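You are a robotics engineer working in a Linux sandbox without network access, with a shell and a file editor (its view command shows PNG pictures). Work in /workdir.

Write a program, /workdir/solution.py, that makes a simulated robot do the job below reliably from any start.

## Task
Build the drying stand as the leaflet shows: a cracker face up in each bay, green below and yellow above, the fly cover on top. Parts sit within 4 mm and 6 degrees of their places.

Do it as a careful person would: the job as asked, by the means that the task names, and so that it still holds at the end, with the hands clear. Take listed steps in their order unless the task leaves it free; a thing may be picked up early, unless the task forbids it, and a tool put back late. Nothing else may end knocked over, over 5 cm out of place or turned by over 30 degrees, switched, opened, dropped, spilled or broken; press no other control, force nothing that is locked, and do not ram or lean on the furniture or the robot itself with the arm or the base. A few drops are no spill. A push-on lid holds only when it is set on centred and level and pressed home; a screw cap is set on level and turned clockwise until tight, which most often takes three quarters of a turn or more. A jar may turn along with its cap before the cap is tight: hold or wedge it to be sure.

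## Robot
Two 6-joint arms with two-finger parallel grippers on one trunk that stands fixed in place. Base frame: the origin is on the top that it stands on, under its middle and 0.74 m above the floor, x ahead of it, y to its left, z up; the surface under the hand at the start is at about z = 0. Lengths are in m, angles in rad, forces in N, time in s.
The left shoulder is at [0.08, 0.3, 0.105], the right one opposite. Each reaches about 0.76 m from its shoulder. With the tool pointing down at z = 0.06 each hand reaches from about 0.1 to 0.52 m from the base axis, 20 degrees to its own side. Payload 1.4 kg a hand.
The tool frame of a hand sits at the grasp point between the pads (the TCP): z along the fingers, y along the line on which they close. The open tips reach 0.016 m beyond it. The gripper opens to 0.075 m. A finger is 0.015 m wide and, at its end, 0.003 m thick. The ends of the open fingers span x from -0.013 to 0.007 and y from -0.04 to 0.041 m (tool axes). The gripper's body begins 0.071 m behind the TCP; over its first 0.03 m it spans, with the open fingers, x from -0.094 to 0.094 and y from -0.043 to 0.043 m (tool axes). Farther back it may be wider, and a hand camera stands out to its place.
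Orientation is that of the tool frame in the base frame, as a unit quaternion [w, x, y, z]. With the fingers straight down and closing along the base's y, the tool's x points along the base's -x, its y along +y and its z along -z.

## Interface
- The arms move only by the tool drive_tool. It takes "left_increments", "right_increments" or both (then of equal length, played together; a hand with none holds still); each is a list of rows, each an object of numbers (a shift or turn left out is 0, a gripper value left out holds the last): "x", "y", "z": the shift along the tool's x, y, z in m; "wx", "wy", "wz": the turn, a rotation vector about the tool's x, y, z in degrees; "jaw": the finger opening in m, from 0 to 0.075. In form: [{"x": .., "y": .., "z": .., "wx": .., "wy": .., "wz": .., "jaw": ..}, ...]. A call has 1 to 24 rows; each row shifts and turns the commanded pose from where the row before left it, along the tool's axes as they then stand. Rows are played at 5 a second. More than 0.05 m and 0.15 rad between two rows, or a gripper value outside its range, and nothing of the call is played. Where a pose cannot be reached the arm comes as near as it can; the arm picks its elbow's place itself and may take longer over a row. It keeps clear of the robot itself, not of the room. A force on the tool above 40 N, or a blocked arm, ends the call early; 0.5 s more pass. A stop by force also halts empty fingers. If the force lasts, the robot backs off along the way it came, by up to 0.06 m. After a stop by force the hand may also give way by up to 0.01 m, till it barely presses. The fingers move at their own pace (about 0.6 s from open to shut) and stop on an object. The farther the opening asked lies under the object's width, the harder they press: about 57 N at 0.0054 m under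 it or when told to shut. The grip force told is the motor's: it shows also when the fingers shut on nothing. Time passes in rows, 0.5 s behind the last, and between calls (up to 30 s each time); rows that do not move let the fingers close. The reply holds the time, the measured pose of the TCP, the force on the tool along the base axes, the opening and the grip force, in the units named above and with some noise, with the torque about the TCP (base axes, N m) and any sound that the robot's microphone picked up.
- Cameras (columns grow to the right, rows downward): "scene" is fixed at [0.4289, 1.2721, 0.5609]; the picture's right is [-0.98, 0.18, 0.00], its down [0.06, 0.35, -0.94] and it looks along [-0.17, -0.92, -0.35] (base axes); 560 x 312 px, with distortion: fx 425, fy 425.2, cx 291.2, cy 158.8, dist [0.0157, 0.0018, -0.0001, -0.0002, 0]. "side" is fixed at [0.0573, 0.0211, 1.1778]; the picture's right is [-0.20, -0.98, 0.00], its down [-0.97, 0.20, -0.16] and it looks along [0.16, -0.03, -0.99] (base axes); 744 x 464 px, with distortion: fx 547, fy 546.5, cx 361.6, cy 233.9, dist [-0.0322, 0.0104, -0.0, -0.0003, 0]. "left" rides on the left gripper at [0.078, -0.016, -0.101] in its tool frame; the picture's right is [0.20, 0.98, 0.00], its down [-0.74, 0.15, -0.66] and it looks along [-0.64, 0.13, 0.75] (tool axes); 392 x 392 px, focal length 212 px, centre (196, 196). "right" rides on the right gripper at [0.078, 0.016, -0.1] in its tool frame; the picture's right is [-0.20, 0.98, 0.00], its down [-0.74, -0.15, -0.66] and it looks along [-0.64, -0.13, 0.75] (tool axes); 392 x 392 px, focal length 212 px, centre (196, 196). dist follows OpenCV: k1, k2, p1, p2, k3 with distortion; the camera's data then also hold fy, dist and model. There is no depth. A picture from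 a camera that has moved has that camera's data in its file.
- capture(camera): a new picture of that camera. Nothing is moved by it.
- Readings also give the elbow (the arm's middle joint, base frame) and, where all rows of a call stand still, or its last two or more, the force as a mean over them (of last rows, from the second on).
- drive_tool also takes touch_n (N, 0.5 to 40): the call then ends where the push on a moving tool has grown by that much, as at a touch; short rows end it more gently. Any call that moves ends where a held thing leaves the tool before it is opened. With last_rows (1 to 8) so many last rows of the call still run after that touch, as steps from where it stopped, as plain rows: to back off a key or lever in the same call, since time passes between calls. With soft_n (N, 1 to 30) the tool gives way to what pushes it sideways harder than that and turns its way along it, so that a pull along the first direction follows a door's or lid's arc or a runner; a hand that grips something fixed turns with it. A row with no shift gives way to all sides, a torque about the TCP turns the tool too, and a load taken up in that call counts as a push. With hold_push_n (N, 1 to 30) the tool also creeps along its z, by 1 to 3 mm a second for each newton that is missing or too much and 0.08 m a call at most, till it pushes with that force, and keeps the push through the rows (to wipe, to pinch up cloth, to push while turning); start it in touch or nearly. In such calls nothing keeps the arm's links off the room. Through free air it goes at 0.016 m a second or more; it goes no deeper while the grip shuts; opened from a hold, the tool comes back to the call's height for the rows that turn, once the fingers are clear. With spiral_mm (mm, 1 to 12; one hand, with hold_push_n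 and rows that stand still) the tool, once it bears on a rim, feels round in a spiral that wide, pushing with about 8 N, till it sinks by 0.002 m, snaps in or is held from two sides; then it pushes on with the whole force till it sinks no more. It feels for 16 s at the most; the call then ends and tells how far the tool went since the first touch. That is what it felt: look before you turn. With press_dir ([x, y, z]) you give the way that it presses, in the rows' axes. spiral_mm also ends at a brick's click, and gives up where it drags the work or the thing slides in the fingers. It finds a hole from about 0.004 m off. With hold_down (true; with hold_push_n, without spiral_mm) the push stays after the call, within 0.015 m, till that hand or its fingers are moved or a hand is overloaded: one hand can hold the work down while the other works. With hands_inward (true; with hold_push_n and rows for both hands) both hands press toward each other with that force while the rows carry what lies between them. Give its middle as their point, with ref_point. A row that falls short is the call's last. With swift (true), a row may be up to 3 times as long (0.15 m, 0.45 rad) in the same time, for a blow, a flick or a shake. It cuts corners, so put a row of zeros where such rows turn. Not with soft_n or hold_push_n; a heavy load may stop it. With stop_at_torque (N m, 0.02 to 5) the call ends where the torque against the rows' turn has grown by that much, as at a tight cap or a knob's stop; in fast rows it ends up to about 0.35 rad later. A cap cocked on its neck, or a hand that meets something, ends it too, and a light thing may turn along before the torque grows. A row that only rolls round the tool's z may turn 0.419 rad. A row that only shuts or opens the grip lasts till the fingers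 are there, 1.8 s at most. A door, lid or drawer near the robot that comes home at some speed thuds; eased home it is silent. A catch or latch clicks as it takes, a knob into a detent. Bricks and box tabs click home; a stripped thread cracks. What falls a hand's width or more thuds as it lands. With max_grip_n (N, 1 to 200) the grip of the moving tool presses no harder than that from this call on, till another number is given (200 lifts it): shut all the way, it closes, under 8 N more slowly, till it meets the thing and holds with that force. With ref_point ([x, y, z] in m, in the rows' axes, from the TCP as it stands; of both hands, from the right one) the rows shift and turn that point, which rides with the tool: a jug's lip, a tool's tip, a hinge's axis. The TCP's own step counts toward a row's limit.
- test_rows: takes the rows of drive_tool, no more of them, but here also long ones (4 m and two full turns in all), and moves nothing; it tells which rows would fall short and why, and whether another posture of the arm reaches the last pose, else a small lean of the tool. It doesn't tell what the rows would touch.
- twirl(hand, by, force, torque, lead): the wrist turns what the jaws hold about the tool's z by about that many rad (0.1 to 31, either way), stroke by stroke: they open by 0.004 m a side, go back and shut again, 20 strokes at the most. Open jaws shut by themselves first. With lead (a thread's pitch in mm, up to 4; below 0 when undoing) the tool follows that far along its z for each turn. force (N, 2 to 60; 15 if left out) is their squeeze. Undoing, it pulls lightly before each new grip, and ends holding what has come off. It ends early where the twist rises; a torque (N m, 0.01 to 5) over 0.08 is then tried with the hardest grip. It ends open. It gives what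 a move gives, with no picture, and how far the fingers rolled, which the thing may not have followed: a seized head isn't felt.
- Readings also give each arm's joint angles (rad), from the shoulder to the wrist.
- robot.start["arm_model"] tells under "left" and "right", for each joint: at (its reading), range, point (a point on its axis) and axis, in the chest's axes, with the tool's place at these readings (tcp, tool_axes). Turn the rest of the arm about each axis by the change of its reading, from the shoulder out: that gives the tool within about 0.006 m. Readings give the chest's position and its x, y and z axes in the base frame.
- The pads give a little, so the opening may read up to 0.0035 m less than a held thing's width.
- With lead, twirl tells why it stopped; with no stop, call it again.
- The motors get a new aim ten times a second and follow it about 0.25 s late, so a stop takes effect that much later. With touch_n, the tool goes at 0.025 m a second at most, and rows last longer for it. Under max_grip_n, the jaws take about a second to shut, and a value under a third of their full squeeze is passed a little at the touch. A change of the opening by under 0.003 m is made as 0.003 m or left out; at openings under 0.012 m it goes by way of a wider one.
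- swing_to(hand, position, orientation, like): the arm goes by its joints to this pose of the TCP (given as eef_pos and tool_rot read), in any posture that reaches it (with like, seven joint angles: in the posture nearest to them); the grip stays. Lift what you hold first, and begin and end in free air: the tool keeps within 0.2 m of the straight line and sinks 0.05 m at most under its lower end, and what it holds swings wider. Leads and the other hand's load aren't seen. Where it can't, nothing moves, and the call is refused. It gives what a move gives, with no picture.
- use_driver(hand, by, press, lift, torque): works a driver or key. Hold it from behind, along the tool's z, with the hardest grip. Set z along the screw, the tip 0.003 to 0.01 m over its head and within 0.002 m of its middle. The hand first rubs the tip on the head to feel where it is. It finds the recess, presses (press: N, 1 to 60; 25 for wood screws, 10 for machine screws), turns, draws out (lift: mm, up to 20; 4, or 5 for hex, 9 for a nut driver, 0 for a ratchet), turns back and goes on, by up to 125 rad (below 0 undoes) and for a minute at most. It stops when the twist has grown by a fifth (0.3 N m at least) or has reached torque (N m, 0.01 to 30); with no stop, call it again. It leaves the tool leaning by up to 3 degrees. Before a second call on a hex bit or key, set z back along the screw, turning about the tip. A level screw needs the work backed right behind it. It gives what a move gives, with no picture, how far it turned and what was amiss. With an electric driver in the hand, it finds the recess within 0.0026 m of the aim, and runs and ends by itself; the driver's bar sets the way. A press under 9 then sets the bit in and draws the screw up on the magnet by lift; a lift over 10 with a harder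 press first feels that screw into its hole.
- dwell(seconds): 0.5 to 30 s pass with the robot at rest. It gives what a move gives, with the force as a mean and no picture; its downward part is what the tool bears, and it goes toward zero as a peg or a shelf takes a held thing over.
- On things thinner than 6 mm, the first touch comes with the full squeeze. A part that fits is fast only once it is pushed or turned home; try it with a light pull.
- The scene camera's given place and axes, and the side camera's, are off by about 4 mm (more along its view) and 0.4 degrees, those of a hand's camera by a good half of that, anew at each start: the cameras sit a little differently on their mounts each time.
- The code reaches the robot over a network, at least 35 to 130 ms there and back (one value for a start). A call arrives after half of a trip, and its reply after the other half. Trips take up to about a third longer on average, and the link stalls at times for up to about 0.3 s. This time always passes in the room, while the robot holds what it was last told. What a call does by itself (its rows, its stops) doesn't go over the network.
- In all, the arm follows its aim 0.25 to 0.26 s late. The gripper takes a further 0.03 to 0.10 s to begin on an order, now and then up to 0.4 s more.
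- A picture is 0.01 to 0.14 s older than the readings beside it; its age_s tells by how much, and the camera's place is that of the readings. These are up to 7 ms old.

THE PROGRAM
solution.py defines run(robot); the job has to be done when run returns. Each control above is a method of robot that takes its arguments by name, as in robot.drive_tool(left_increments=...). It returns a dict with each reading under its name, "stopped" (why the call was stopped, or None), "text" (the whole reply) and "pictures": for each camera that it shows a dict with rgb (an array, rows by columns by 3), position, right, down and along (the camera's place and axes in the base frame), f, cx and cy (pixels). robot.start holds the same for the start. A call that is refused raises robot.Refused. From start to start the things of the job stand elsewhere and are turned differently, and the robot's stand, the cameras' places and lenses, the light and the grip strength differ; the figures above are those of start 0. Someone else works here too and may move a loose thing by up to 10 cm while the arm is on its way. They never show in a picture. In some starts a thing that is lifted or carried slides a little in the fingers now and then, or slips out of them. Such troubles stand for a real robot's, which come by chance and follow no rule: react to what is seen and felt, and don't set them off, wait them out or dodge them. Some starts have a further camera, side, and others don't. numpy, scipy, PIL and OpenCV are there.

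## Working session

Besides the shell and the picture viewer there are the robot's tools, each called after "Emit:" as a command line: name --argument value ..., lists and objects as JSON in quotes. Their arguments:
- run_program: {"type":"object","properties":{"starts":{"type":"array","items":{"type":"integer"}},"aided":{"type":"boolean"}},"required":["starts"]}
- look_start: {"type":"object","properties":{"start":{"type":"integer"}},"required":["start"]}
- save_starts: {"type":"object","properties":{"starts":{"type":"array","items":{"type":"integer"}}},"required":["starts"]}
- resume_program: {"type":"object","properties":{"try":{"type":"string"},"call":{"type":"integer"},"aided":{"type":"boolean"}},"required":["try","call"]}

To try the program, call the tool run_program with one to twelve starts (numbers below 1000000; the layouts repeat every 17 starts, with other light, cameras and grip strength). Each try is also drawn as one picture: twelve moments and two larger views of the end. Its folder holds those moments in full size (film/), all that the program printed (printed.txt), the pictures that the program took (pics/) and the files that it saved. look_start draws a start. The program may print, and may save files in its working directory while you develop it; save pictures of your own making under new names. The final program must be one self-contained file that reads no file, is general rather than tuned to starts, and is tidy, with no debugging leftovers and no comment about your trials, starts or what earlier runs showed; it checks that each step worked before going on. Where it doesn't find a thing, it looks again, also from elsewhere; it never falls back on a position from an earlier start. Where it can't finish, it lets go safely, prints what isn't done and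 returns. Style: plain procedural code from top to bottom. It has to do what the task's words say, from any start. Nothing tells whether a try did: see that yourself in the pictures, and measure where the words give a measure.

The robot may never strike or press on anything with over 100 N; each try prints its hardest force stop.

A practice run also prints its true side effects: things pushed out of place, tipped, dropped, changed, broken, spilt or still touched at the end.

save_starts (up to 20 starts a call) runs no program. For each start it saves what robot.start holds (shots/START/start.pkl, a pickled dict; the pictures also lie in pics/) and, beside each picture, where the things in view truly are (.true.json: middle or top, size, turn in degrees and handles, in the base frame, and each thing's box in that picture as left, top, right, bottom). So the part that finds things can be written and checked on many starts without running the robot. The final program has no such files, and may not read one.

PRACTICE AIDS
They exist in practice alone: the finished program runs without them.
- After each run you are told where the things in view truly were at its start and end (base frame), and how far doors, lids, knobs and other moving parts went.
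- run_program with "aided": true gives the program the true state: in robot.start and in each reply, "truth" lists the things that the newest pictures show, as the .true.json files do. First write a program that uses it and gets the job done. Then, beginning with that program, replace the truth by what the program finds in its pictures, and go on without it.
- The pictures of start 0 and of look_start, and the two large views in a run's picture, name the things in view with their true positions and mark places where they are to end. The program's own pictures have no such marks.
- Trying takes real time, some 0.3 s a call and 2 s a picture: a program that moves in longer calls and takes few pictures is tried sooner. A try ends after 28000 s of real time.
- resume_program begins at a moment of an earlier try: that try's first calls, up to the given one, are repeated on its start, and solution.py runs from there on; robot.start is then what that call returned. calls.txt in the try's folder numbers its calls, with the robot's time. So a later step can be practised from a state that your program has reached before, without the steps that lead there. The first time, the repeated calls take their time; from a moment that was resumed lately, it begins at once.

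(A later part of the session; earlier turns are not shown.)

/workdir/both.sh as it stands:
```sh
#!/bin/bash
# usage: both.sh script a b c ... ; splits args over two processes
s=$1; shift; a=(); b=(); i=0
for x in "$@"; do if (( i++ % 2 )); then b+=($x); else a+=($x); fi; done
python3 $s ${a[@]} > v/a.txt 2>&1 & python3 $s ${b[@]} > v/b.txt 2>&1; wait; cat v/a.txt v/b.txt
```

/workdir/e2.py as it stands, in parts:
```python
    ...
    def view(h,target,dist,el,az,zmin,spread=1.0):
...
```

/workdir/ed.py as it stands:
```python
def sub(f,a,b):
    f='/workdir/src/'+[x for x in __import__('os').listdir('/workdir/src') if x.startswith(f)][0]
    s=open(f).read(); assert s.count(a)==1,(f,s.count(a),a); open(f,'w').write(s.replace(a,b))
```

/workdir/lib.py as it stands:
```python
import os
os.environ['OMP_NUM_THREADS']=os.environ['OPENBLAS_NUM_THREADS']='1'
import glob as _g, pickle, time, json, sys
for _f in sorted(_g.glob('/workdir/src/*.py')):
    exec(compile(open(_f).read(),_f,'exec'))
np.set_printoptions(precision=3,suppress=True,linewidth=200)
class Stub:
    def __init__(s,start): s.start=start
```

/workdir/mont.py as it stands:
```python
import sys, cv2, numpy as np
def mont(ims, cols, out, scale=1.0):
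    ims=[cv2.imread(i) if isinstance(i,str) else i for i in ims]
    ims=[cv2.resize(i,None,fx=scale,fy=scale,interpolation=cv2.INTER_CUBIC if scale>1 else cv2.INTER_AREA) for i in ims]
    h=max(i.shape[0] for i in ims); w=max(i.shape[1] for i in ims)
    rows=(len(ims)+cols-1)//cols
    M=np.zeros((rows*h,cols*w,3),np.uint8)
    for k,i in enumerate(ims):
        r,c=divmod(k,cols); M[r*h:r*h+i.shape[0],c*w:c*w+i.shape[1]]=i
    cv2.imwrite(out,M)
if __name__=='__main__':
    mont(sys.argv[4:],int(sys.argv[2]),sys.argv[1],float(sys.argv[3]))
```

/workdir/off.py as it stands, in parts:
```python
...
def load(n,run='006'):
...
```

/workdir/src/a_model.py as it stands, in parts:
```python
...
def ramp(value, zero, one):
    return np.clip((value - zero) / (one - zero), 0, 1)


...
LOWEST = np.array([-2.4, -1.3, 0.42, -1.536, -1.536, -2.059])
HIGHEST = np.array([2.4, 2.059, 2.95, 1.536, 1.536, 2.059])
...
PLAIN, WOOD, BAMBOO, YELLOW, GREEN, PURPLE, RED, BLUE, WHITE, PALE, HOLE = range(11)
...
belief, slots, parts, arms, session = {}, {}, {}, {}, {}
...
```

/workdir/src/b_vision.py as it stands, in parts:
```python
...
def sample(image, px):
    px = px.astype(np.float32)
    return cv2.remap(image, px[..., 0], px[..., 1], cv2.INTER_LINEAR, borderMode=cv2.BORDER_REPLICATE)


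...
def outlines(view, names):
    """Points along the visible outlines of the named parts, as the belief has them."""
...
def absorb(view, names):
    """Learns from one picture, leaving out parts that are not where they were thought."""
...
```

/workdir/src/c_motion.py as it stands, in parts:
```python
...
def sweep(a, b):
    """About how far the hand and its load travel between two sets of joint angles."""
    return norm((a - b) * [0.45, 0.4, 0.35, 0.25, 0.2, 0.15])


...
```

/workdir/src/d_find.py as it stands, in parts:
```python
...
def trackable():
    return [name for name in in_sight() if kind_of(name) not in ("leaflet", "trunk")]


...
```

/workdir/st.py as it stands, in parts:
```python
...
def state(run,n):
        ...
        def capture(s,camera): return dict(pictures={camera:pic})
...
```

```bash
cd /workdir && awk '$1>=755 && $1<=800' runs/015_start25/log.txt | cut -c1-200; cd runs/015_start25; python3 ../../mont.py ../../v/m.png 3 0.6 o291.jpg o292.jpg o293.jpg o294.jpg o295.jpg o296.jpg o297.jpg o298.jpg o299.jpg
```

```text
755 t1070 exam 288l cover 100/0.92 d(0.9,1.9,0.0) r(0.0,0.0,-0.3) truth[0.476, 0.042, 0.026] err(0.9,1.9,0.0) tilt 0.0/0 yaw-0.2
756 t1072   glide l by (0.7,-1.1,-20.5) err (0.6,0.6,-0.0) (0.13,0.01,0.04) F (1,-0,1) jaw 48.4 
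757 t1072 exam 289l cover 97/0.90 d(-0.1,0.4,0.0) r(0.0,0.0,0.0) truth[0.476, 0.042, 0.026] err(0.8,2.3,0.0) tilt 0.0/0 yaw-0.1
758 t1073   glide l by (-0.7,0.4,-9.8) err (-0.3,-0.8,-0.3) (0.13,0.03,-0.21) F (3,-2,0) jaw 48.4 
759 t1073 exam 290l cover 92/0.90 d(-0.1,0.1,0.0) r(0.0,0.0,0.0) truth[0.476, 0.042, 0.026] err(0.7,2.4,0.0) tilt 0.0/0 yaw-0.1
760 t1074   glide l by (-0.6,1.0,-13.5) err (-1.1,0.0,-3.3) (0.28,0.48,0.04) F (0,-0,-0) jaw 48.4 
761 t1075   glide l by (1.1,-0.0,3.3) err (-0.7,-0.0,-1.0) (0.21,0.24,0.07) F (1,-1,-0) jaw 48.4 
762 t1075 exam 291l cover 86/0.90 d(-0.1,0.1,0.0) r(0.0,0.0,0.0) truth[0.476, 0.042, 0.026] err(0.6,2.5,0.0) tilt 0.0/0 yaw-0.1
763 t1078 << set_jaw l 0 -> 23.0/22N 62.0/0N cpu0.0
764 t1080   glide l by (0.0,0.0,12.0) err (-0.9,0.4,-3.7) (0.08,0.08,-0.12) F (-1,0,-2) jaw 23.0 
765 t1082   glide l by (0.0,0.0,40.8) err (0.2,-0.3,4.9) (-0.20,-0.44,-0.03) F (-2,1,-2) jaw 23.0 
766 t1082 exam 292l cover 86/0.76 d(1.0,0.5,0.7) r(0.4,-0.1,0.2) truth[0.476, 0.043, 0.081] err(0.2,1.6,-0.3) tilt 0.5/0 yaw-0.0
766 t1082 << take cover left lean-22 jaw48 room45 q(-0.6,0.7,1.2,0.9,0.2,0.7) wary1 -> True cpu0.9
766 t1082 >> leave cover left on red (336,51,127)
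766 t1082 << leaving_stance  -> cover left jaw48 room45 cost0.8 q(-0.7,0.2,1.4,1.2,0.2,0.5) cpu0.0
767 t1085 STOPPED stopped in row 5 (left hand): the held thing left the tool; the commanded pose is now the measured one
767 t1085 << travel l(-0.7,0.3,1.1,1.4,0.2,0.5) -> False cpu0.2
767 t1085 << leave cover left on red (336,51,127) -> False cpu0.2
767 t1085 >> search cover
768 t1089 << travel l(0.0,-0.6,1.5,1.2,0.0,0.0) -> True cpu0.0
769 t1093 << travel l(-0.1,0.6,1.1,1.2,0.8,-1.2) -> True cpu0.0
769 t1093 << go_to_view left -> True cpu0.4
770 t1093 look 293l cover - d(0.0,0.0,0.0) r(0.0,0.0,0.0) truth[0.489, 0.035, 0.026] err(-20.5,-12.3,-861.1) tilt 10.7/0 yaw4.7
771 t1098 << travel l(0.0,-0.6,1.5,1.2,0.0,0.0) -> True cpu0.0
772 t1102 << travel r(0.1,0.7,1.0,1.4,-0.9,1.0) -> True cpu0.0
772 t1102 << go_to_view right -> True cpu0.4
773 t1102 look 294r cover - d(0.0,0.0,0.0) r(0.0,0.0,0.0) truth[0.489, 0.035, 0.026] err(-20.5,-12.2,-861.1) tilt 10.7/0 yaw4.7
774 t1106 << travel r(0.0,-0.6,1.5,1.2,0.0,0.0) -> True cpu0.0
774 t1106 << search cover -> True cpu1.3
774 t1106 in_place cover (-0.4,0.4,0.0) (-0.0,-0.0) doubt0 truth[0.489, 0.035, 0.026] err(-151.4,16.7,127.5) tilt 0.3/0 yaw3.0 True
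774 t1106 << install ['cover'] -> cover cpu2.8
774 t1106 >> inspect ['cover']
775 t1110 << travel r(0.5,0.1,1.6,0.9,-0.6,1.3) -> True cpu0.0
775 t1110 << go_to_view right -> True cpu0.4
776 t1110 look 295r cover 189/0.35 d(0.0,0.0,0.0) r(-0.0,0.0,0.0) truth[0.489, 0.035, 0.026] err(-151.4,16.7,127.5) tilt 0.3/0 yaw3.0 low cover 189/0.35
777 t1114 << travel r(0.0,-0.6,1.5,1.2,0.0,0.0) -> True cpu0.0
778 t1118 << travel l(-0.1,-0.0,1.8,1.2,0.9,-0.9) -> True cpu0.0
778 t1118 << go_to_view left -> True cpu0.4
779 t1118 look 296l cover 178/0.76 d(-2.2,-0.5,0.0) r(0.0,-0.0,0.1) truth[0.489, 0.035, 0.026] err(-153.6,16.1,127.5) tilt 0.3/0 yaw3.1
779 t1118 << inspect ['cover'] -> None cpu1.8
779 t1118 in_place cover (-0.8,2.6,0.0) (-0.0,-0.0) doubt0 truth[0.489, 0.035, 0.026] err(-153.6,16.1,127.5) tilt 0.3/0 yaw3.1 OFF
779 t1118 in_place cover (-0.8,2.6,0.0) (-0.0,-0.0) doubt0 truth[0.489, 0.035, 0.026] err(-153.6,16.1,127.5) tilt 0.3/0 yaw3.1 OFF
779 t1118 >> install ['cover']
779 t1118 in_place cover (-0.8,2.6,0.0) (-0.0,-0.0) doubt0 truth[0.489, 0.035, 0.026] err(-153.6,16.1,127.5) tilt 0.3/0 yaw3.1 OFF
779 t1118 << plan_move  -> ('cover left jaw48 room45 cost0.7 q(-0.8,0.2,1.4,1.1,-0.0,-0.0)', False) cpu0.3
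779 t1118 >> take cover left lean-22 jaw48 room45 q(-0.8,0.2,1.4,1.1,-0.0,-0.0) wary1
780 t1120 << set_jaw l 48 -> 47.6/0N 62.0/0N cpu0.0
781 t1123 << travel l(-0.8,0.2,1.1,1.3,-0.0,-0.0) -> True cpu0.0
782 t1123 exam GONE 297l cover 152/0.38 d(0.0,-0.0,-0.0) r(0.0,-0.0,0.0) truth[0.489, 0.035, 0.026] err(-153.6,16.1,127.5) tilt 0.3/0 yaw3.1 low cover 152/0.38
783 t1124   glide l by (0.0,0.0,0.1) err (0.2,0.0,0.6) (-0.02,-0.09,0.11) F (-1,1,0) jaw 47.6 
783 t1124 << take cover left lean-22 jaw48 room45 q(-0.8,0.2,1.4,1.1,-0.0,-0.0) wary1 -> False cpu0.3
783 t1124 >> search cover
784 t1128 << travel l(0.0,-0.6,1.5,1.2,0.0,0.0) -> True cpu0.0
785 t1131 << travel l(-0.6,0.1,1.5,1.3,0.3,-0.5) -> True cpu0.0
785 t1131 << go_to_view left -> True cpu0.5
786 t1131 look 298l cover - d(0.0,0.0,0.0) r(0.0,0.0,0.0) truth[0.489, 0.035, 0.026] err(-153.6,16.1,-872.5) tilt 0.3/0 yaw3.1 low post 1 11/0.40
787 t1134 << travel l(0.0,-0.6,1.5,1.2,0.0,0.0) -> True cpu0.0
788 t1140 << travel r(0.3,0.5,1.4,1.4,-0.9,1.9) -> True cpu0.0
788 t1140 << go_to_view right -> True cpu0.4
789 t1140 look 299r cover - d(0.0,0.0,0.0) r(0.0,0.0,0.0) truth[0.489, 0.035, 0.026] err(-153.6,16.1,-872.5) tilt 0.3/0 yaw3.1
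790 t1145 << travel r(0.0,-0.6,1.5,1.2,0.0,0.0) -> True cpu0.0
790 t1145 << look_for cover -> False cpu0.4
791 t1152 << travel l(-0.0,0.3,1.7,1.3,0.8,-1.7) -> True cpu0.0
791 t1152 << go_to_view left -> True cpu0.4
792 t1152 look 300l cover - d(0.0,0.0,0.0) r(0.0,0.0,0.0) truth[0.489, 0.035, 0.026] err(-153.6,16.1,-872.5) tilt 0.3/0 yaw3.1
793 t1157 << travel l(0.0,-0.6,1.5,1.2,0.0,0.0) -> True cpu0.0
794 t1161 << travel r(0.8,0.3,1.2,1.4,-0.1,0.2) -> True cpu0.0
794 t1161 << go_to_view right -> True cpu0.4
795 t1161 look 301r cover - d(0.0,0.0,0.0) r(0.0,0.0,0.0) truth[0.489, 0.035, 0.026] err(-153.6,16.1,-872.5) tilt 0.3/0 yaw3.1
796 t1165 << travel r(0.0,-0.6,1.5,1.2,0.0,0.0) -> True cpu0.0
796 t1165 << look_for cover -> True cpu0.4
796 t1165 << search cover -> True cpu5.7
796 t1165 << plan_move  -> ('cover left jaw48 room45 cost0.8 q(-0.5,0.7,1.2,0.8,0.5,1.1)', False) cpu0.3
796 t1165 >> take cover left lean-38 jaw48 room45 q(-0.5,0.7,1.2,0.8,0.5,1.1) wary1
797 t1168 << set_jaw l 48 -> 47.6/0N 62.0/0N cpu0.0
798 t1172 << travel l(-0.5,0.7,1.1,1.0,0.5,1.1) -> True cpu0.0
799 t1172 exam 302l cover 89/0.90 d(0.4,2.2,0.0) r(0.0,0.0,-0.4) truth[0.489, 0.035, 0.026] err(0.2,1.6,0.0) tilt 0.0/0 yaw-1.0
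800 t1174   glide l by (-1.3,0.3,-22.7) err (-1.6,-1.6,1.4) (-0.22,0.28,-0.37) F (1,-0,0) jaw 47.6 
```

View /workdir/v/m.png

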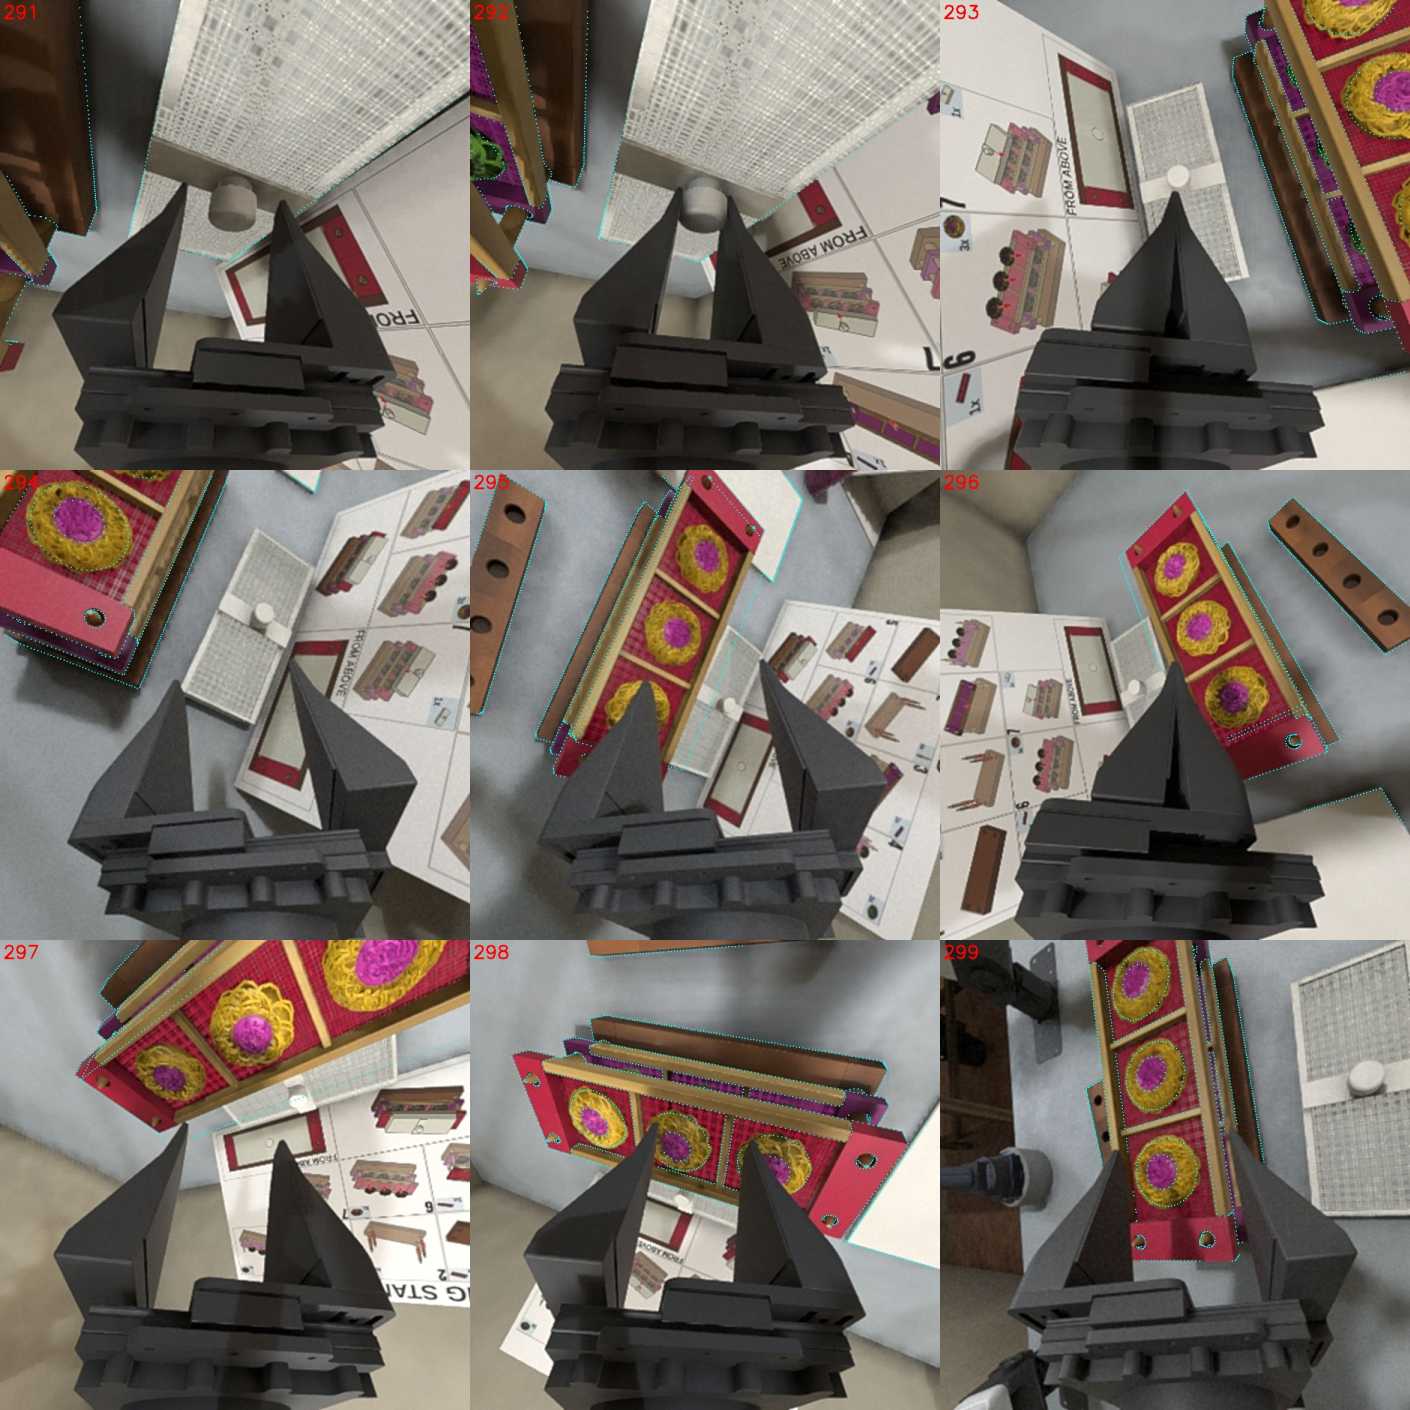

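```bash
cd /workdir && cat st.py | head -40; L=""; for s in 25 40 43 46 47 50; do L="$L $(ls runs/015_start$s/o*.jpg | tail -2 | head -1)"; done; python3 mont.py v/m.png 3 0.6 $L runs/015_start46/o275.jpg runs/015_start48/o258.jpg runs/015_start43/o268.jpg
```

```text
exec(open('/workdir/off.py').read())
def state(run,n):
    st,pic,hand,focus,truth=pickle.load(open(f'/workdir/runs/{run}/s{n:03d}.pkl','rb'))
    for a,b in zip((belief,slots,parts,arms,session),pickle.loads(st)): a.clear(); a.update(b)
    class R:
        def capture(s,camera): return dict(pictures={camera:pic})
    R.dwell=lambda s,seconds: None
    session['robot']=R()
    for h in HANDS:
        if h+' give' not in slots: believe(h+' give',np.zeros(6))
    return pic,hand,focus,truth
def truth_frame(truth,base_t):
    B=where('base'); yaw=np.arctan2(B[1,0],B[0,0]); d=(base_t['yaw']*DEG-yaw+np.pi/2)%np.pi-np.pi/2
    return shift(*base_t['centre'][:2])@turn(Z,d)@shift(*-B[:2,3])
def load_survey(run):
    views=[]; truth={}
    for n in range(1,40):
        pic,hand,focus,tr=state(run,n)
        if 'base' in parts: break
        view=capture(hand); view['rgb']=pic['rgb']; absorb(view,[]); views.append(view); keep=n
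        for t in tr: truth[t['name'],tuple(t['centre'])]=t
    state(run,keep)
    for h in HANDS: arms[h]=dict(arms[h],q=RESTING.copy(),jaw=0.004)
    return views,truth

_take_readings=take_readings
def take_readings(r):
    if r is not None: _take_readings(r)
```

View /workdir/v/m.png

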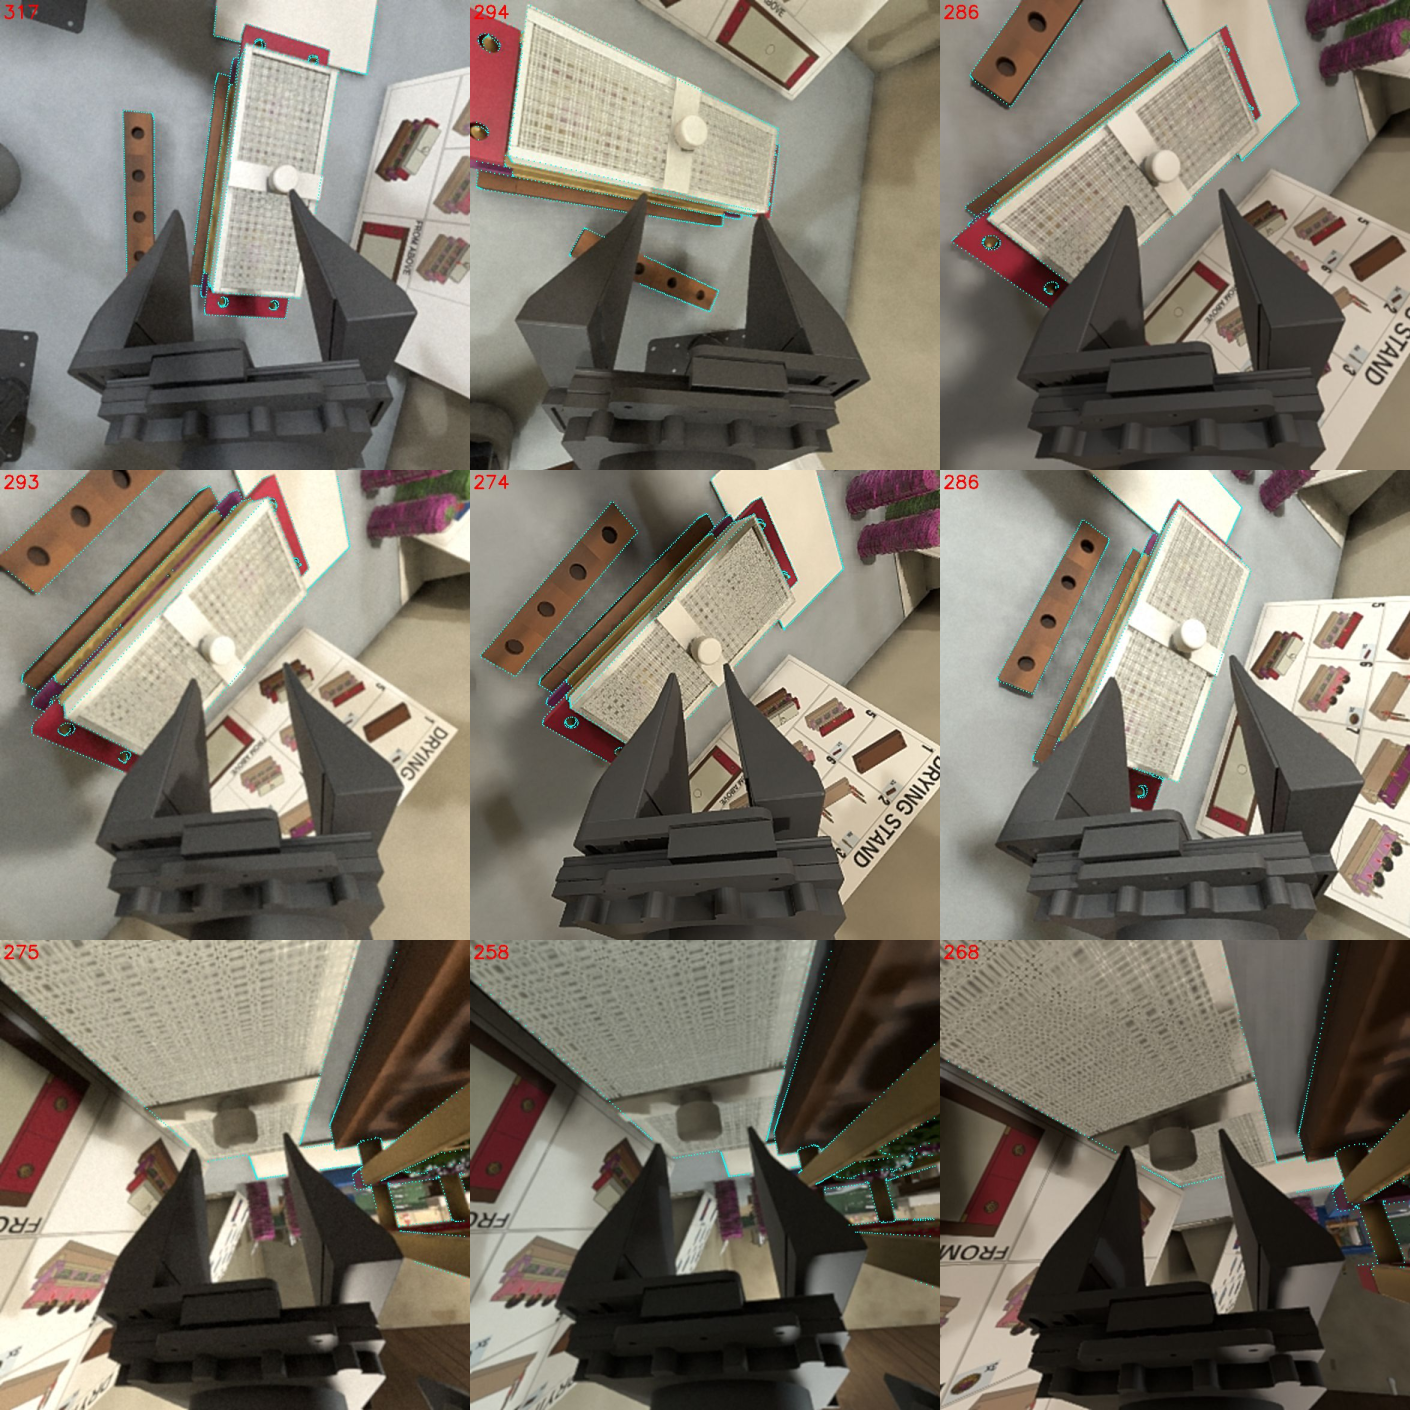

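```bash
cd /workdir && python3 - <<'E'
import glob,re
for f in sorted(glob.glob('runs/0*/log.txt')):
    k=0; intake=False
    for l in open(f):
        if '>> take' in l: k=0; intake=True
        if '<< take' in l: intake=False
        if ' exam ' in l and intake:
            k+=1
            if 'GONE' in l: print(f[5:16],'step',k,l[:150].rstrip())
E
grep -B14 "take .*-> False" runs/015_start47/log.txt | cut -c1-170 | head -60; grep -A26 "^35[0-9] .*>> take green 0" runs/015_start51/log.txt | cut -c1-170
```

```text
009_start22 step 1 305 t424 exam GONE 123r green 0 49/0.08 d(0.0,0.0,0.0) r(0.0,-0.0,-0.0) truth[0.141, -0.037, 0.006] err(-23.0,-56.5,-0.4) tilt 2.3/0 low green 0 49/0.
009_start25 step 1 88 t156 exam GONE 33l post 3 17/0.35 d(0.1,0.1,-0.0) r(-0.0,0.0,0.0) truth[0.173, 0.102, 0.069] err(10.8,-7.5,-0.0) tilt 0.2/12 low post 1 24/0.14,pos
009_start25 step 2 166 t297 exam GONE 62r post 2 27/0.28 d(-0.1,0.0,-0.0) r(0.0,-0.0,0.0) truth[0.186, 0.036, 0.069] err(7.6,4.0,-0.0) tilt 0.2/8 low post 1 26/0.08,post
009_start25 step 2 198 t383 exam GONE 72r post 2 29/0.25 d(-0.0,0.0,-0.0) r(0.0,-0.0,-0.0) truth[0.186, 0.036, 0.069] err(4.5,-2.4,-0.0) tilt 0.2/8 low post 1 36/0.06,po
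009_start25 step 1 211 t416 exam GONE 75r post 2 28/0.26 d(-0.0,0.0,0.0) r(-0.0,-0.0,0.0) truth[0.186, 0.036, 0.069] err(6.0,0.4,-0.0) tilt 0.2/8 low post 1 24/0.04,post
009_start25 step 1 230 t465 exam GONE 80r post 2 27/0.32 d(-0.1,0.0,0.0) r(0.0,-0.0,0.0) truth[0.186, 0.036, 0.069] err(6.2,0.4,-0.0) tilt 0.2/8 low post 1 29/0.10,post
009_start25 step 1 249 t518 exam GONE 85r post 2 30/0.31 d(-0.5,-0.1,0.0) r(-0.0,0.0,0.0) truth[0.186, 0.036, 0.069] err(3.7,3.3,-0.0) tilt 0.1/8 low post 1 34/0.09,post
009_start25 step 1 262 t552 exam GONE 88r post 2 29/0.31 d(-0.4,-0.1,-0.0) r(-0.0,0.0,0.0) truth[0.186, 0.036, 0.069] err(3.7,4.0,-0.0) tilt 0.1/8 low post 1 32/0.06,pos
009_start25 step 1 281 t604 exam GONE 93r post 2 26/0.28 d(-0.0,-0.0,-0.0) r(-0.0,0.0,-0.0) truth[0.186, 0.036, 0.069] err(3.6,3.7,-0.0) tilt 0.2/8 low post 1 33/0.12,po
009_start25 step 1 294 t638 exam GONE 96r post 2 27/0.34 d(0.1,-0.0,-0.0) r(-0.0,0.0,0.0) truth[0.186, 0.036, 0.069] err(4.6,3.0,-0.0) tilt 0.2/8 low post 1 32/0.06,post
009_start26 step 1 41 t102 exam GONE 14l post 0 33/0.28 d(-0.0,-0.1,0.0) r(-0.0,-0.0,0.0) truth[0.196, -0.069, 0.069] err(9.3,4.3,-0.0) tilt 0.2/11 low post 0 33/0.28
009_start28 step 1 41 t101 exam GONE 14l post 3 16/0.31 d(0.2,-0.1,-0.0) r(-0.0,0.1,-0.0) truth[0.174, 0.128, 0.069] err(9.4,-6.4,-0.0) tilt 0.1/12 low post 1 10/0.19,po
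009_start28 step 2 62 t154 exam GONE 20l post 3 28/0.32 d(0.0,-0.0,0.0) r(0.0,-0.0,-0.0) truth[0.193, 0.122, 0.069] err(-8.3,-0.5,-0.0) tilt 0.1/9 low post 3 28/0.32
009_start28 step 2 77 t188 exam GONE 24l post 3 16/0.26 d(0.0,0.1,0.0) r(0.0,-0.0,-0.0) truth[0.193, 0.122, 0.069] err(-7.8,-0.5,-0.0) tilt 0.1/9 low post 3 16/0.26
009_start28 step 2 91 t219 exam GONE 28l post 3 26/0.21 d(-0.0,0.1,-0.0) r(0.0,-0.0,-0.0) truth[0.193, 0.122, 0.069] err(-7.8,-0.7,-0.0) tilt 0.1/9 low post 3 26/0.21
009_start28 step 2 106 t254 exam GONE 32l post 3 16/0.36 d(0.1,0.1,-0.0) r(0.0,-0.0,-0.0) truth[0.193, 0.122, 0.069] err(-7.0,-1.0,-0.0) tilt 0.2/9 low post 3 16/0.36
009_start28 step 2 121 t284 exam GONE 36l post 3 25/0.37 d(0.0,0.1,0.0) r(0.0,-0.0,0.0) truth[0.193, 0.122, 0.069] err(-7.1,-0.1,-0.0) tilt 0.2/9 low post 3 25/0.37
009_start28 step 3 138 t319 exam GONE 41l post 3 32/0.24 d(0.0,0.0,-0.0) r(0.0,-0.0,-0.0) truth[0.193, 0.122, 0.069] err(-6.7,0.3,-0.0) tilt 0.1/9 low post 3 32/0.24
009_start28 step 2 153 t353 exam GONE 45l post 3 27/0.36 d(0.1,0.0,-0.0) r(0.0,-0.0,-0.0) truth[0.193, 0.122, 0.069] err(-7.2,-0.2,-0.0) tilt 0.1/9 low post 3 27/0.36
009_start30 step 1 41 t105 exam GONE 14l post 0 21/0.36 d(-0.2,0.1,-0.0) r(-0.0,0.0,-0.0) truth[0.166, -0.008, 0.069] err(12.2,2.6,-0.0) tilt 0.1/12 low post 0 21/0.36,p
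009_start30 step 1 54 t144 exam GONE 17l post 0 28/0.27 d(0.5,0.1,0.0) r(0.0,-0.0,0.1) truth[0.186, 0.0, 0.068] err(-8.0,-5.3,1.0) tilt 0.1/11 low post 0 28/0.27
009_start30 step 1 67 t183 exam GONE 20l post 0 30/0.36 d(0.3,0.0,0.0) r(0.0,-0.0,0.0) truth[0.186, 0.001, 0.068] err(-7.8,-6.3,1.0) tilt 0.1/11 low post 0 30/0.36
009_start30 step 1 80 t218 exam GONE 23l post 0 31/0.30 d(0.1,-0.2,0.0) r(0.0,-0.0,0.0) truth[0.183, 0.002, 0.069] err(-3.9,-5.6,-0.0) tilt 0.1/9 low post 0 31/0.30
009_start30 step 2 95 t258 exam GONE 27l post 0 36/0.32 d(-0.0,-0.0,0.0) r(0.0,-0.0,0.0) truth[0.183, 0.002, 0.069] err(-3.3,-5.7,-0.0) tilt 0.1/9 low post 0 36/0.32
009_start30 step 2 110 t298 exam GONE 31l post 0 38/0.26 d(0.0,-0.1,0.0) r(0.0,-0.0,0.0) truth[0.183, 0.002, 0.069] err(-3.3,-5.6,-0.0) tilt 0.1/9 low post 0 38/0.26
009_start30 step 1 123 t335 exam GONE 34l post 0 32/0.25 d(-0.1,0.1,-0.0) r(-0.0,0.0,-0.0) truth[0.183, 0.002, 0.069] err(-3.3,-5.4,-0.0) tilt 0.1/9 low post 0 32/0.25
009_start30 step 1 136 t372 exam GONE 37l post 0 28/0.36 d(-0.3,-0.1,-0.0) r(0.0,0.0,-0.1) truth[0.183, 0.002, 0.069] err(-3.1,-5.2,-0.0) tilt 0.1/9 low post 0 28/0.36
009_start33 step 1 562 t766 exam GONE 215r yellow 0 70/0.00 d(-0.0,-0.0,0.0) r(-0.0,0.0,0.0) truth[0.142, 0.155, 0.006] err(-25.1,-91.2,0.2) tilt 0.7/0 low yellow 0 70/0
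012_start23 step 1 614 t872 exam GONE 237r yellow 2 72/0.00 d(-0.0,-0.0,0.0) r(0.0,0.0,0.0) truth[0.426, 0.125, 0.014] err(21.8,-49.2,0.8) tilt 0.4/0 low yellow 2 72/0.0
012_start30 step 2 353 t529 exam GONE 145l green 2 67/0.00 d(-0.0,0.1,0.0) r(0.0,-0.0,-0.0) truth[0.253, 0.389, 0.014] err(-27.9,44.2,0.2) tilt 1.4/0 low green 2 67/0.00
012_start32 step 2 581 t816 exam GONE 238r yellow 0 57/0.00 d(0.0,0.0,0.0) r(0.0,0.0,0.0) truth[0.165, -0.078, 0.006] err(-81.5,-19.6,-0.4) tilt 1.5/0 low yellow 0 57/0.
012_start35 step 1 475 t655 exam GONE 180r red 211/0.01 d(0.0,0.0,0.0) r(0.0,0.0,0.0) truth[0.482, -0.481, 0.008] err(-51.9,1.8,0.0) tilt 0.0/0 yaw2.2 low red 211/0.01
012_start44 step 1 650 t935 exam GONE 256l cover 60/0.22 d(0.0,-0.0,0.0) r(0.0,0.0,0.0) truth[0.464, 0.093, 0.026] err(9.3,63.0,0.0) tilt 0.0/0 yaw0.0 low cover 60/0.22
015_start25 step 1 782 t1123 exam GONE 297l cover 152/0.38 d(0.0,-0.0,-0.0) r(0.0,-0.0,0.0) truth[0.489, 0.035, 0.026] err(-153.6,16.1,127.5) tilt 0.3/0 yaw3.1 low cover
015_start40 step 2 741 t1033 exam GONE 276r cover 88/0.33 d(0.0,0.0,0.0) r(0.0,0.0,0.0) truth[0.477, -0.106, 0.026] err(-8.5,-66.3,0.0) tilt 0.0/0 yaw0.1 low cover 88/0.
015_start43 step 4 719 t1064 exam GONE 268r cover 83/0.44 d(0.0,0.0,0.0) r(0.0,0.0,-0.0) truth[0.478, -0.04, 0.026] err(0.0,0.9,0.0) tilt 0.0/0 yaw0.3
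015_start46 step 3 707 t1014 exam GONE 275r cover 78/0.41 d(0.0,-0.0,0.0) r(0.0,0.0,-0.0) truth[0.478, -0.04, 0.026] err(-0.7,2.0,0.0) tilt 0.0/0 yaw0.7
015_start48 step 3 647 t912 exam GONE 258r cover 78/0.38 d(0.0,-0.0,0.0) r(0.0,0.0,0.0) truth[0.478, -0.04, 0.026] err(-0.1,1.3,0.0) tilt 0.0/0 yaw0.3 low cover 78/0.38
227 t338 << inspect ['post 0', 'post 3', 'post 1', 'post 2'] -> None cpu1.5
227 t338 in_place post 0 (-0.2,0.4,0.7) (-0.2,0.0) doubt0 truth[0.306, -0.005, 0.072] err(0.7,0.3,0.2) tilt 0.2/0 True
227 t338 in_place post 3 (0.3,0.4,1.1) (-0.2,-0.0) doubt0 truth[0.303, 0.258, 0.072] err(-0.9,-0.3,0.6) tilt 0.2/0 True
227 t338 in_place post 1 (0.3,0.1,0.1) (-0.2,-0.1) doubt0 truth[0.248, -0.005, 0.072] err(0.9,-0.3,-0.4) tilt 0.2/0 True
227 t338 in_place post 2 (0.2,-0.4,0.5) (0.1,0.0) doubt0 truth[0.246, 0.257, 0.072] err(-0.8,-0.2,-0.0) tilt 0.1/0 True
227 t338 >> install ['purple']
227 t338 << plan_move  -> ('purple left jaw26 room45 cost2.0 q(-1.1,0.9,0.9,1.2,-0.2,-1.1)', False) cpu0.2
227 t338 >> take purple left lean-15 jaw26 room45 q(-1.1,0.9,0.9,1.2,-0.2,-1.1) wary1
228 t339 << set_jaw l 26 -> 26.2/0N 3.7/0N cpu0.0
230 t345 << travel l(-1.1,1.0,0.6,1.4,-0.2,-1.1) -> True cpu0.1
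231 t345 exam 92l purple 212/0.91 d(-0.4,-0.1,0.0) r(0.0,0.0,0.2) truth[0.296, -0.102, 0.008] err(1.1,0.2,0.0) tilt 0.0/0 yaw0.7
232 t347   glide l by (-0.2,-0.4,-21.9) err (-0.7,2.3,-6.4) (0.76,0.37,-0.09) F (1,-3,1) jaw 26.2 
233 t348   glide l by (0.7,-2.3,6.4) err (0.9,-1.8,6.1) (-0.43,-0.12,0.24) F (3,-6,2) jaw 26.2 
234 t350   glide l by (0.0,0.0,14.9) err (0.5,-1.0,0.0) (-0.34,-0.23,-0.03) F (0,-2,-1) jaw 26.2 
234 t350 << take purple left lean-15 jaw26 room45 q(-1.1,0.9,0.9,1.2,-0.2,-1.1) wary1 -> False cpu0.4
--
454 t623 in_place green 2 (0.3,-0.5,-0.0) (-0.0,0.1) doubt0 truth[0.276, 0.126, 0.066] err(0.7,-0.0,-0.4) tilt 0.0/0 True
454 t623 in_place green 1 (-0.2,-0.3,0.2) (-0.0,-0.1) doubt0 truth[0.275, 0.203, 0.066] err(0.2,0.5,-0.2) tilt 0.0/0 True
454 t623 >> install ['red']
454 t623 << plan_move  -> ('red right jaw26 room45 cost1.1 q(0.1,-0.4,2.5,0.6,-0.1,-0.1)', False) cpu0.1
454 t623 >> take red right lean-22 jaw26 room45 q(0.1,-0.4,2.5,0.6,-0.1,-0.1) wary1
455 t625 << set_jaw r 26 -> 61.5/0N 25.8/0N cpu0.0
456 t629 << travel l(0.0,-0.6,1.5,1.2,0.0,0.0) -> True cpu0.0
457 t631 << travel r(0.1,-0.4,2.4,0.8,-0.1,-0.1) -> True cpu0.0
458 t631 exam 181r red 210/0.94 d(-0.4,-0.2,0.0) r(0.0,0.0,0.1) truth[0.277, -0.298, 0.008] err(2.3,-1.0,0.0) tilt 0.0/0 yaw-0.1
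459 t633   glide r by (-1.9,-0.8,-23.3) err (-0.8,1.5,3.3) (0.08,0.02,0.45) F (-0,0,2) jaw 25.8 
460 t633 exam 182r red 199/0.88 d(-0.0,-0.1,0.0) r(0.0,0.0,0.0) truth[0.277, -0.298, 0.008] err(2.2,-1.1,0.0) tilt 0.0/0 yaw-0.1
461 t634   glide r by (0.6,-1.7,-13.2) err (-0.6,1.7,12.9) (0.09,0.01,0.45) F (0,0,1) jaw 25.8 
462 t635   glide r by (0.6,-1.7,-12.9) err (-0.1,1.5,12.5) (0.09,0.02,0.47) F (-2,1,1) jaw 25.8 
463 t636   glide r by (0.0,0.0,18.5) err (-1.7,-0.7,-3.2) (-0.19,0.33,0.03) F (-0,1,-1) jaw 25.8 
463 t636 << take red right lean-22 jaw26 room45 q(0.1,-0.4,2.5,0.6,-0.1,-0.1) wary1 -> False cpu0.3
```

```bash
cd /workdir && cat off.py | head -20; cat > t39.py <<'E'
exec(open('st.py').read())
import glob,re
def sat(pic):
    rgb = pic["rgb"].astype(np.float32)
    soft = cv2.GaussianBlur(rgb, (0, 0), 0.8) + 4
    u, v = np.log(soft[..., 0] / soft[..., 1]), np.log(soft[..., 2] / soft[..., 1])
    grey = (np.hypot(u, v) < 0.25) & (soft[..., 1] > 45)
    if grey.sum() > 1000: u, v = u - np.median(u[grey]), v - np.median(v[grey])
    return np.hypot(u,v)
for run in sys.argv[1:]:
    N=len(glob.glob(f'runs/{run}/s*.pkl')); out=[]
    for n in list(range(N-34,N+1,1)):
        pic,hand,focus,truth=state(run,n)
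        if focus!='cover': continue
        v=capture(hand); absorb(v,trackable()); e=outlines(v,['cover'])
        if len(e['px'])<20: continue
        s=sample(sat(pic),(e['px']-3*e['normal'])[:,None])[:,0]
        out.append('%d:%.2f/%.2f/%.2f'%(n,*np.percentile(s,[50,80,95])))
    print(run,' '.join(out[::1 if '25' in run else 3]))
E
./both.sh t39.py 015_start25 015_start40 015_start43 015_start46 015_start47 015_start48 015_start50 015_start51 015_start39 015_start42
```

```text
exec(open('/workdir/lib.py').read())
from mont import mont
KIND={'drying stand base':'base','bamboo post':'post','purple net frame':'purple','red net frame':'red','small green cracker':'green','small yellow cracker':'yellow','white fly cover':'cover','post holder':'holder','stand leaflet':'leaflet','cracker board':'board'}
def load(n,run='006'):
    d=pickle.load(open(f'/workdir/runs/{run}_start{n}/survey.pkl','rb'))
    begin(Stub(d['start']))
    views=[dict(develop(v['pic']),camera='camera '+v['camera'].replace('camera','').strip(),arms=v['arms'],rgb=v['pic']['rgb']) for v in d['views']]
    for h in HANDS: arms[h]=dict(arms[h],q=RESTING.copy(),jaw=0.004)
    tr={}
    for t in d['truth']:
        if t['name'] in KIND: tr[KIND[t['name']],tuple(t['centre'])]=t
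    return views,tr
MID={'base':14,'post':63.5,'purple':8,'red':8,'green':6,'yellow':6,'cover':26,'holder':10,'board':4}
def errors(tr):
    out=[]; off=0
    for n in parts:
        k=kind_of(n)
        if k not in MID: continue
        T=where(n); c=moved(T,np.array([0,0,MID[k]*MM]))
        opts=[t for (kk,_),t in tr.items() if kk==k]
015_start25 288:0.02/0.03/0.11 289:0.02/0.03/0.12 290:0.02/0.03/0.12 291:0.02/0.02/0.13 292:0.02/0.02/0.12 295:0.40/0.50/1.06 296:0.48/1.12/1.54 297:0.44/0.72/1.37 302:0.03/0.03/0.10 303:0.02/0.03/0.10 304:0.02/0.03/0.10 305:0.02/0.02/0.10 306:0.02/0.02/0.04 307:0.03/0.04/0.05 308:0.02/0.02/0.04 309:0.03/0.04/0.06 310:0.02/0.02/0.04 311:0.03/0.04/0.06 312:0.01/0.02/0.04 313:0.04/0.05/0.06 314:0.01/0.02/0.04 315:0.04/0.05/0.07 316:0.02/0.02/0.04 317:0.04/0.05/0.06 318:0.01/0.04/0.10
015_start43 265:0.01/0.01/0.02 268:0.01/0.01/0.09 273:0.01/0.01/0.10 276:0.04/0.05/0.05 279:0.01/0.02/0.05 282:0.04/0.05/0.07 285:0.02/0.02/0.03
015_start47 259:0.02/0.04/0.07 262:0.01/0.03/0.14 265:0.01/0.01/0.03 268:0.05/0.07/0.27 271:0.01/0.02/0.03 274:0.04/0.11/0.17
015_start50 271:0.02/0.03/0.09 274:0.01/0.03/0.08 277:0.01/0.02/0.05 280:0.02/0.03/0.04 283:0.01/0.02/0.05 286:0.03/0.05/0.08
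015_start39 256:0.01/0.02/0.08 259:0.01/0.01/0.05 262:0.01/0.02/0.06 265:0.05/0.06/0.11 268:0.01/0.02/0.06 271:0.02/0.03/0.05
015_start40 275:0.02/0.05/0.11 280:0.01/0.02/0.11 283:0.01/0.02/0.10 286:0.03/0.09/0.14 289:0.01/0.02/0.04 292:0.03/0.09/0.14 295:0.04/0.06/0.13
015_start46 273:0.01/0.01/0.02 278:0.01/0.02/0.10 281:0.01/0.05/0.10 284:0.01/0.02/0.04 287:0.03/0.07/0.12 290:0.01/0.02/0.03 293:0.02/0.04/0.05
015_start48 256:0.01/0.01/0.02 261:0.03/0.03/0.08 264:0.02/0.02/0.09 267:0.01/0.02/0.05 270:0.02/0.03/0.05 273:0.01/0.02/0.05 276:0.02/0.04/0.06
015_start51 258:0.01/0.04/0.13 261:0.01/0.02/0.11 264:0.01/0.02/0.02 267:0.02/0.03/0.04 270:0.01/0.02/0.02 273:0.03/0.06/0.10
015_start42 296:0.02/0.03/0.12 299:0.01/0.02/0.12 302:0.01/0.01/0.02 305:0.03/0.05/0.25 308:0.01/0.02/0.02 311:0.01/0.01/0.02 314:0.01/0.02/0.02 317:0.01/0.03/0.08 320:0.03/0.09/0.22 323:0.02/0.03/0.07 326:0.03/0.05/0.10
```

```bash
cd /workdir && python3 - <<'E'
from ed import sub
sub('b','''    return dict(light=cv2.GaussianBlur(255 * (rgb / 255) ** 1.8, (0, 0), 0.6), maps=maps, f=picture["f"],
                centre=np.array([picture["cx"], picture["cy"]]) - 0.5)''','''    return dict(light=cv2.GaussianBlur(255 * (rgb / 255) ** 1.8, (0, 0), 0.6), neutral=ramp(saturation, 0.4, 0.25),
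                maps=maps, f=picture["f"], centre=np.array([picture["cx"], picture["cy"]]) - 0.5)''')
sub('b','''    fitting = np.clip(np.maximum(ends, 0.7 * begins), 0.45 * np.isin(edges["inner"], (WHITE, PALE))[:, None], 1)
''','''    fitting, pale = np.clip(np.maximum(ends, 0.7 * begins), 0, 1), np.isin(edges["inner"], (WHITE, PALE))
    fitting[pale] = np.maximum(fitting[pale], 0.45) * sample(view["neutral"], line)[pale, :-12]
''')
sub('c','''    share = session["random"].uniform(-0.1, 1.1, (400, 1))
    vias = start + share * (goal - start) + session["random"].normal(size=(400, 6)) * (
        np.linspace(0.05, 0.9, 400)[:, None] * [0.6, 0.7, 0.8, 0.7, 0.5, 0.7])
    vias = np.clip(vias, LOWEST + 0.06, HIGHEST - 0.06)
    from_start, to_goal = [], []
    for via in sorted(vias, key=lambda q: sweep(start, q) + sweep(q, goal)):
''','''    share = session["random"].uniform(-0.1, 1.1, (4, 400, 1))
    scatter = np.outer(np.linspace(0.05, 0.9, 400), (0.6, 0.7, 0.8, 0.7, 0.5, 0.7))
    batches = start + share * (goal - start) + session["random"].normal(size=(4, 400, 6)) * scatter
    from_start, to_goal = [], []
    for via in (q for batch in np.clip(batches, LOWEST + 0.06, HIGHEST - 0.06)
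                for q in batch[np.argsort(sweep(batch, start) + sweep(batch, goal))]):
''')
E
cat > t40.py <<'E'
import glob,pickle,numpy as np,sys
K={'purple net frame':'purple','red net frame':'red','small green cracker':'green','small yellow cracker':'yellow','white fly cover':'cover'}
Zs={'purple':.064,'red':.12,'green':.066,'yellow':.122,'cover':.154}
E={k:[] for k in Zs}
for run in sorted(sum([glob.glob(f'runs/{p}_start*') for p in sys.argv[1:]],[])):
    last={}; base=None
    for f in sorted(glob.glob(run+'/s*.pkl'))[120:]:
        for t in pickle.load(open(f,'rb'))[4]:
            if t['name']=='drying stand base': base=t
            k=K.get(t['name'])
            if k and base and abs(t['centre'][2]-Zs[k])<0.0015:
                a=np.radians(base['yaw']); d=np.array(t['centre'][:2])-base['centre'][:2]
                l=np.array([d@[np.cos(a),np.sin(a)],d@[-np.sin(a),np.cos(a)]])*1e3
                b=round(l[0]/78) if k in('green','yellow') else 0
                e=l-[78*b,0]
                if np.hypot(*e)<15: last[k,b]=e
    for (k,b),e in last.items(): E[k].append(e)
    w=max(last,key=lambda k:np.hypot(*last[k])) if last else None
    if w: print(run[5:],w,last[w].round(1),end=' | ')
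print()
for k,e in E.items():
    e=np.array(e); r=np.hypot(*e.T); print(k,len(e),'mean',e.mean(0).round(2),'sd',e.std(0).round(2),'top',np.sort(r)[-6:].round(1))
E
python3 t40.py 012 015; head -c 400 runs/015_start49/log.txt >/dev/null; awk '$1>=26 && $1<=46' runs/015_start49/log.txt | cut -c1-150
```

```text
012_start23 ('yellow', 1) [-1.  2.] | 012_start28 ('yellow', 0) [-1. -1.] | 012_start30 ('yellow', -1) [1.  1.3] | 012_start32 ('yellow', 0) [-1.  1.] | 012_start34 ('green', 0) [ 1. -1.] | 012_start35 ('yellow', -1) [-0.1  2.6] | 012_start36 ('yellow', 1) [-1.  2.] | 012_start37 ('green', -1) [1.8 0.7] | 012_start39 ('cover', 0) [1. 2.] | 012_start41 ('purple', 0) [ 1. -1.] | 012_start44 ('green', -1) [ 2.  -0.7] | 015_start25 ('green', -1) [1. 2.] | 015_start39 ('yellow', -1) [-0.   1.6] | 015_start40 ('yellow', 1) [-0.  2.] | 015_start42 ('green', 0) [-0.9  1.1] | 015_start43 ('yellow', 1) [-1.7 -0.3] | 015_start45 ('yellow', -1) [-3.  0.] | 015_start46 ('green', 0) [1.2 2.9] | 015_start47 ('yellow', 1) [-1.  -1.3] | 015_start48 ('yellow', -1) [2. 1.] | 015_start49 ('cover', 0) [-1.  2.] | 015_start50 ('cover', 0) [-1.1  2. ] | 015_start51 ('green', 1) [-1.  -0.7] | 
purple 23 mean [ 0.18 -0.13] sd [0.56 0.53] top [1.  1.  1.  1.  1.4 1.4]
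red 23 mean [-0.26 -0.  ] sd [0.6  0.52] top [1.  1.  1.4 1.4 1.4 1.4]
green 69 mean [0.19 0.3 ] sd [0.95 0.87] top [2.2 2.2 2.2 2.3 2.7 3.2]
yellow 69 mean [-0.27  0.59] sd [0.75 0.84] top [2.  2.2 2.2 2.2 2.6 3. ]
cover 23 mean [-0.05  0.7 ] sd [0.69 1.  ] top [1.4 2.  2.2 2.2 2.2 2.2]
26 t47 << travel l(0.0,-0.6,1.5,1.2,0.0,0.0) -> True cpu0.0
27 t53 << travel r(0.2,0.3,1.6,1.2,1.2,-1.8) -> True cpu0.0
29 t53 DWELL
31 t53 DWELL
33 t53 DWELL
35 t53 DWELL
35 t53 look 8r
36 t60 << travel r(0.3,-0.1,1.9,1.3,1.2,-1.6) -> True cpu0.0
38 t60 DWELL
40 t60 DWELL
42 t60 DWELL
44 t60 DWELL
44 t60 look 9r
45 t69 << travel r(1.2,-0.1,1.7,1.3,0.7,-1.8) -> True cpu0.0
46 t69 look 10r
```

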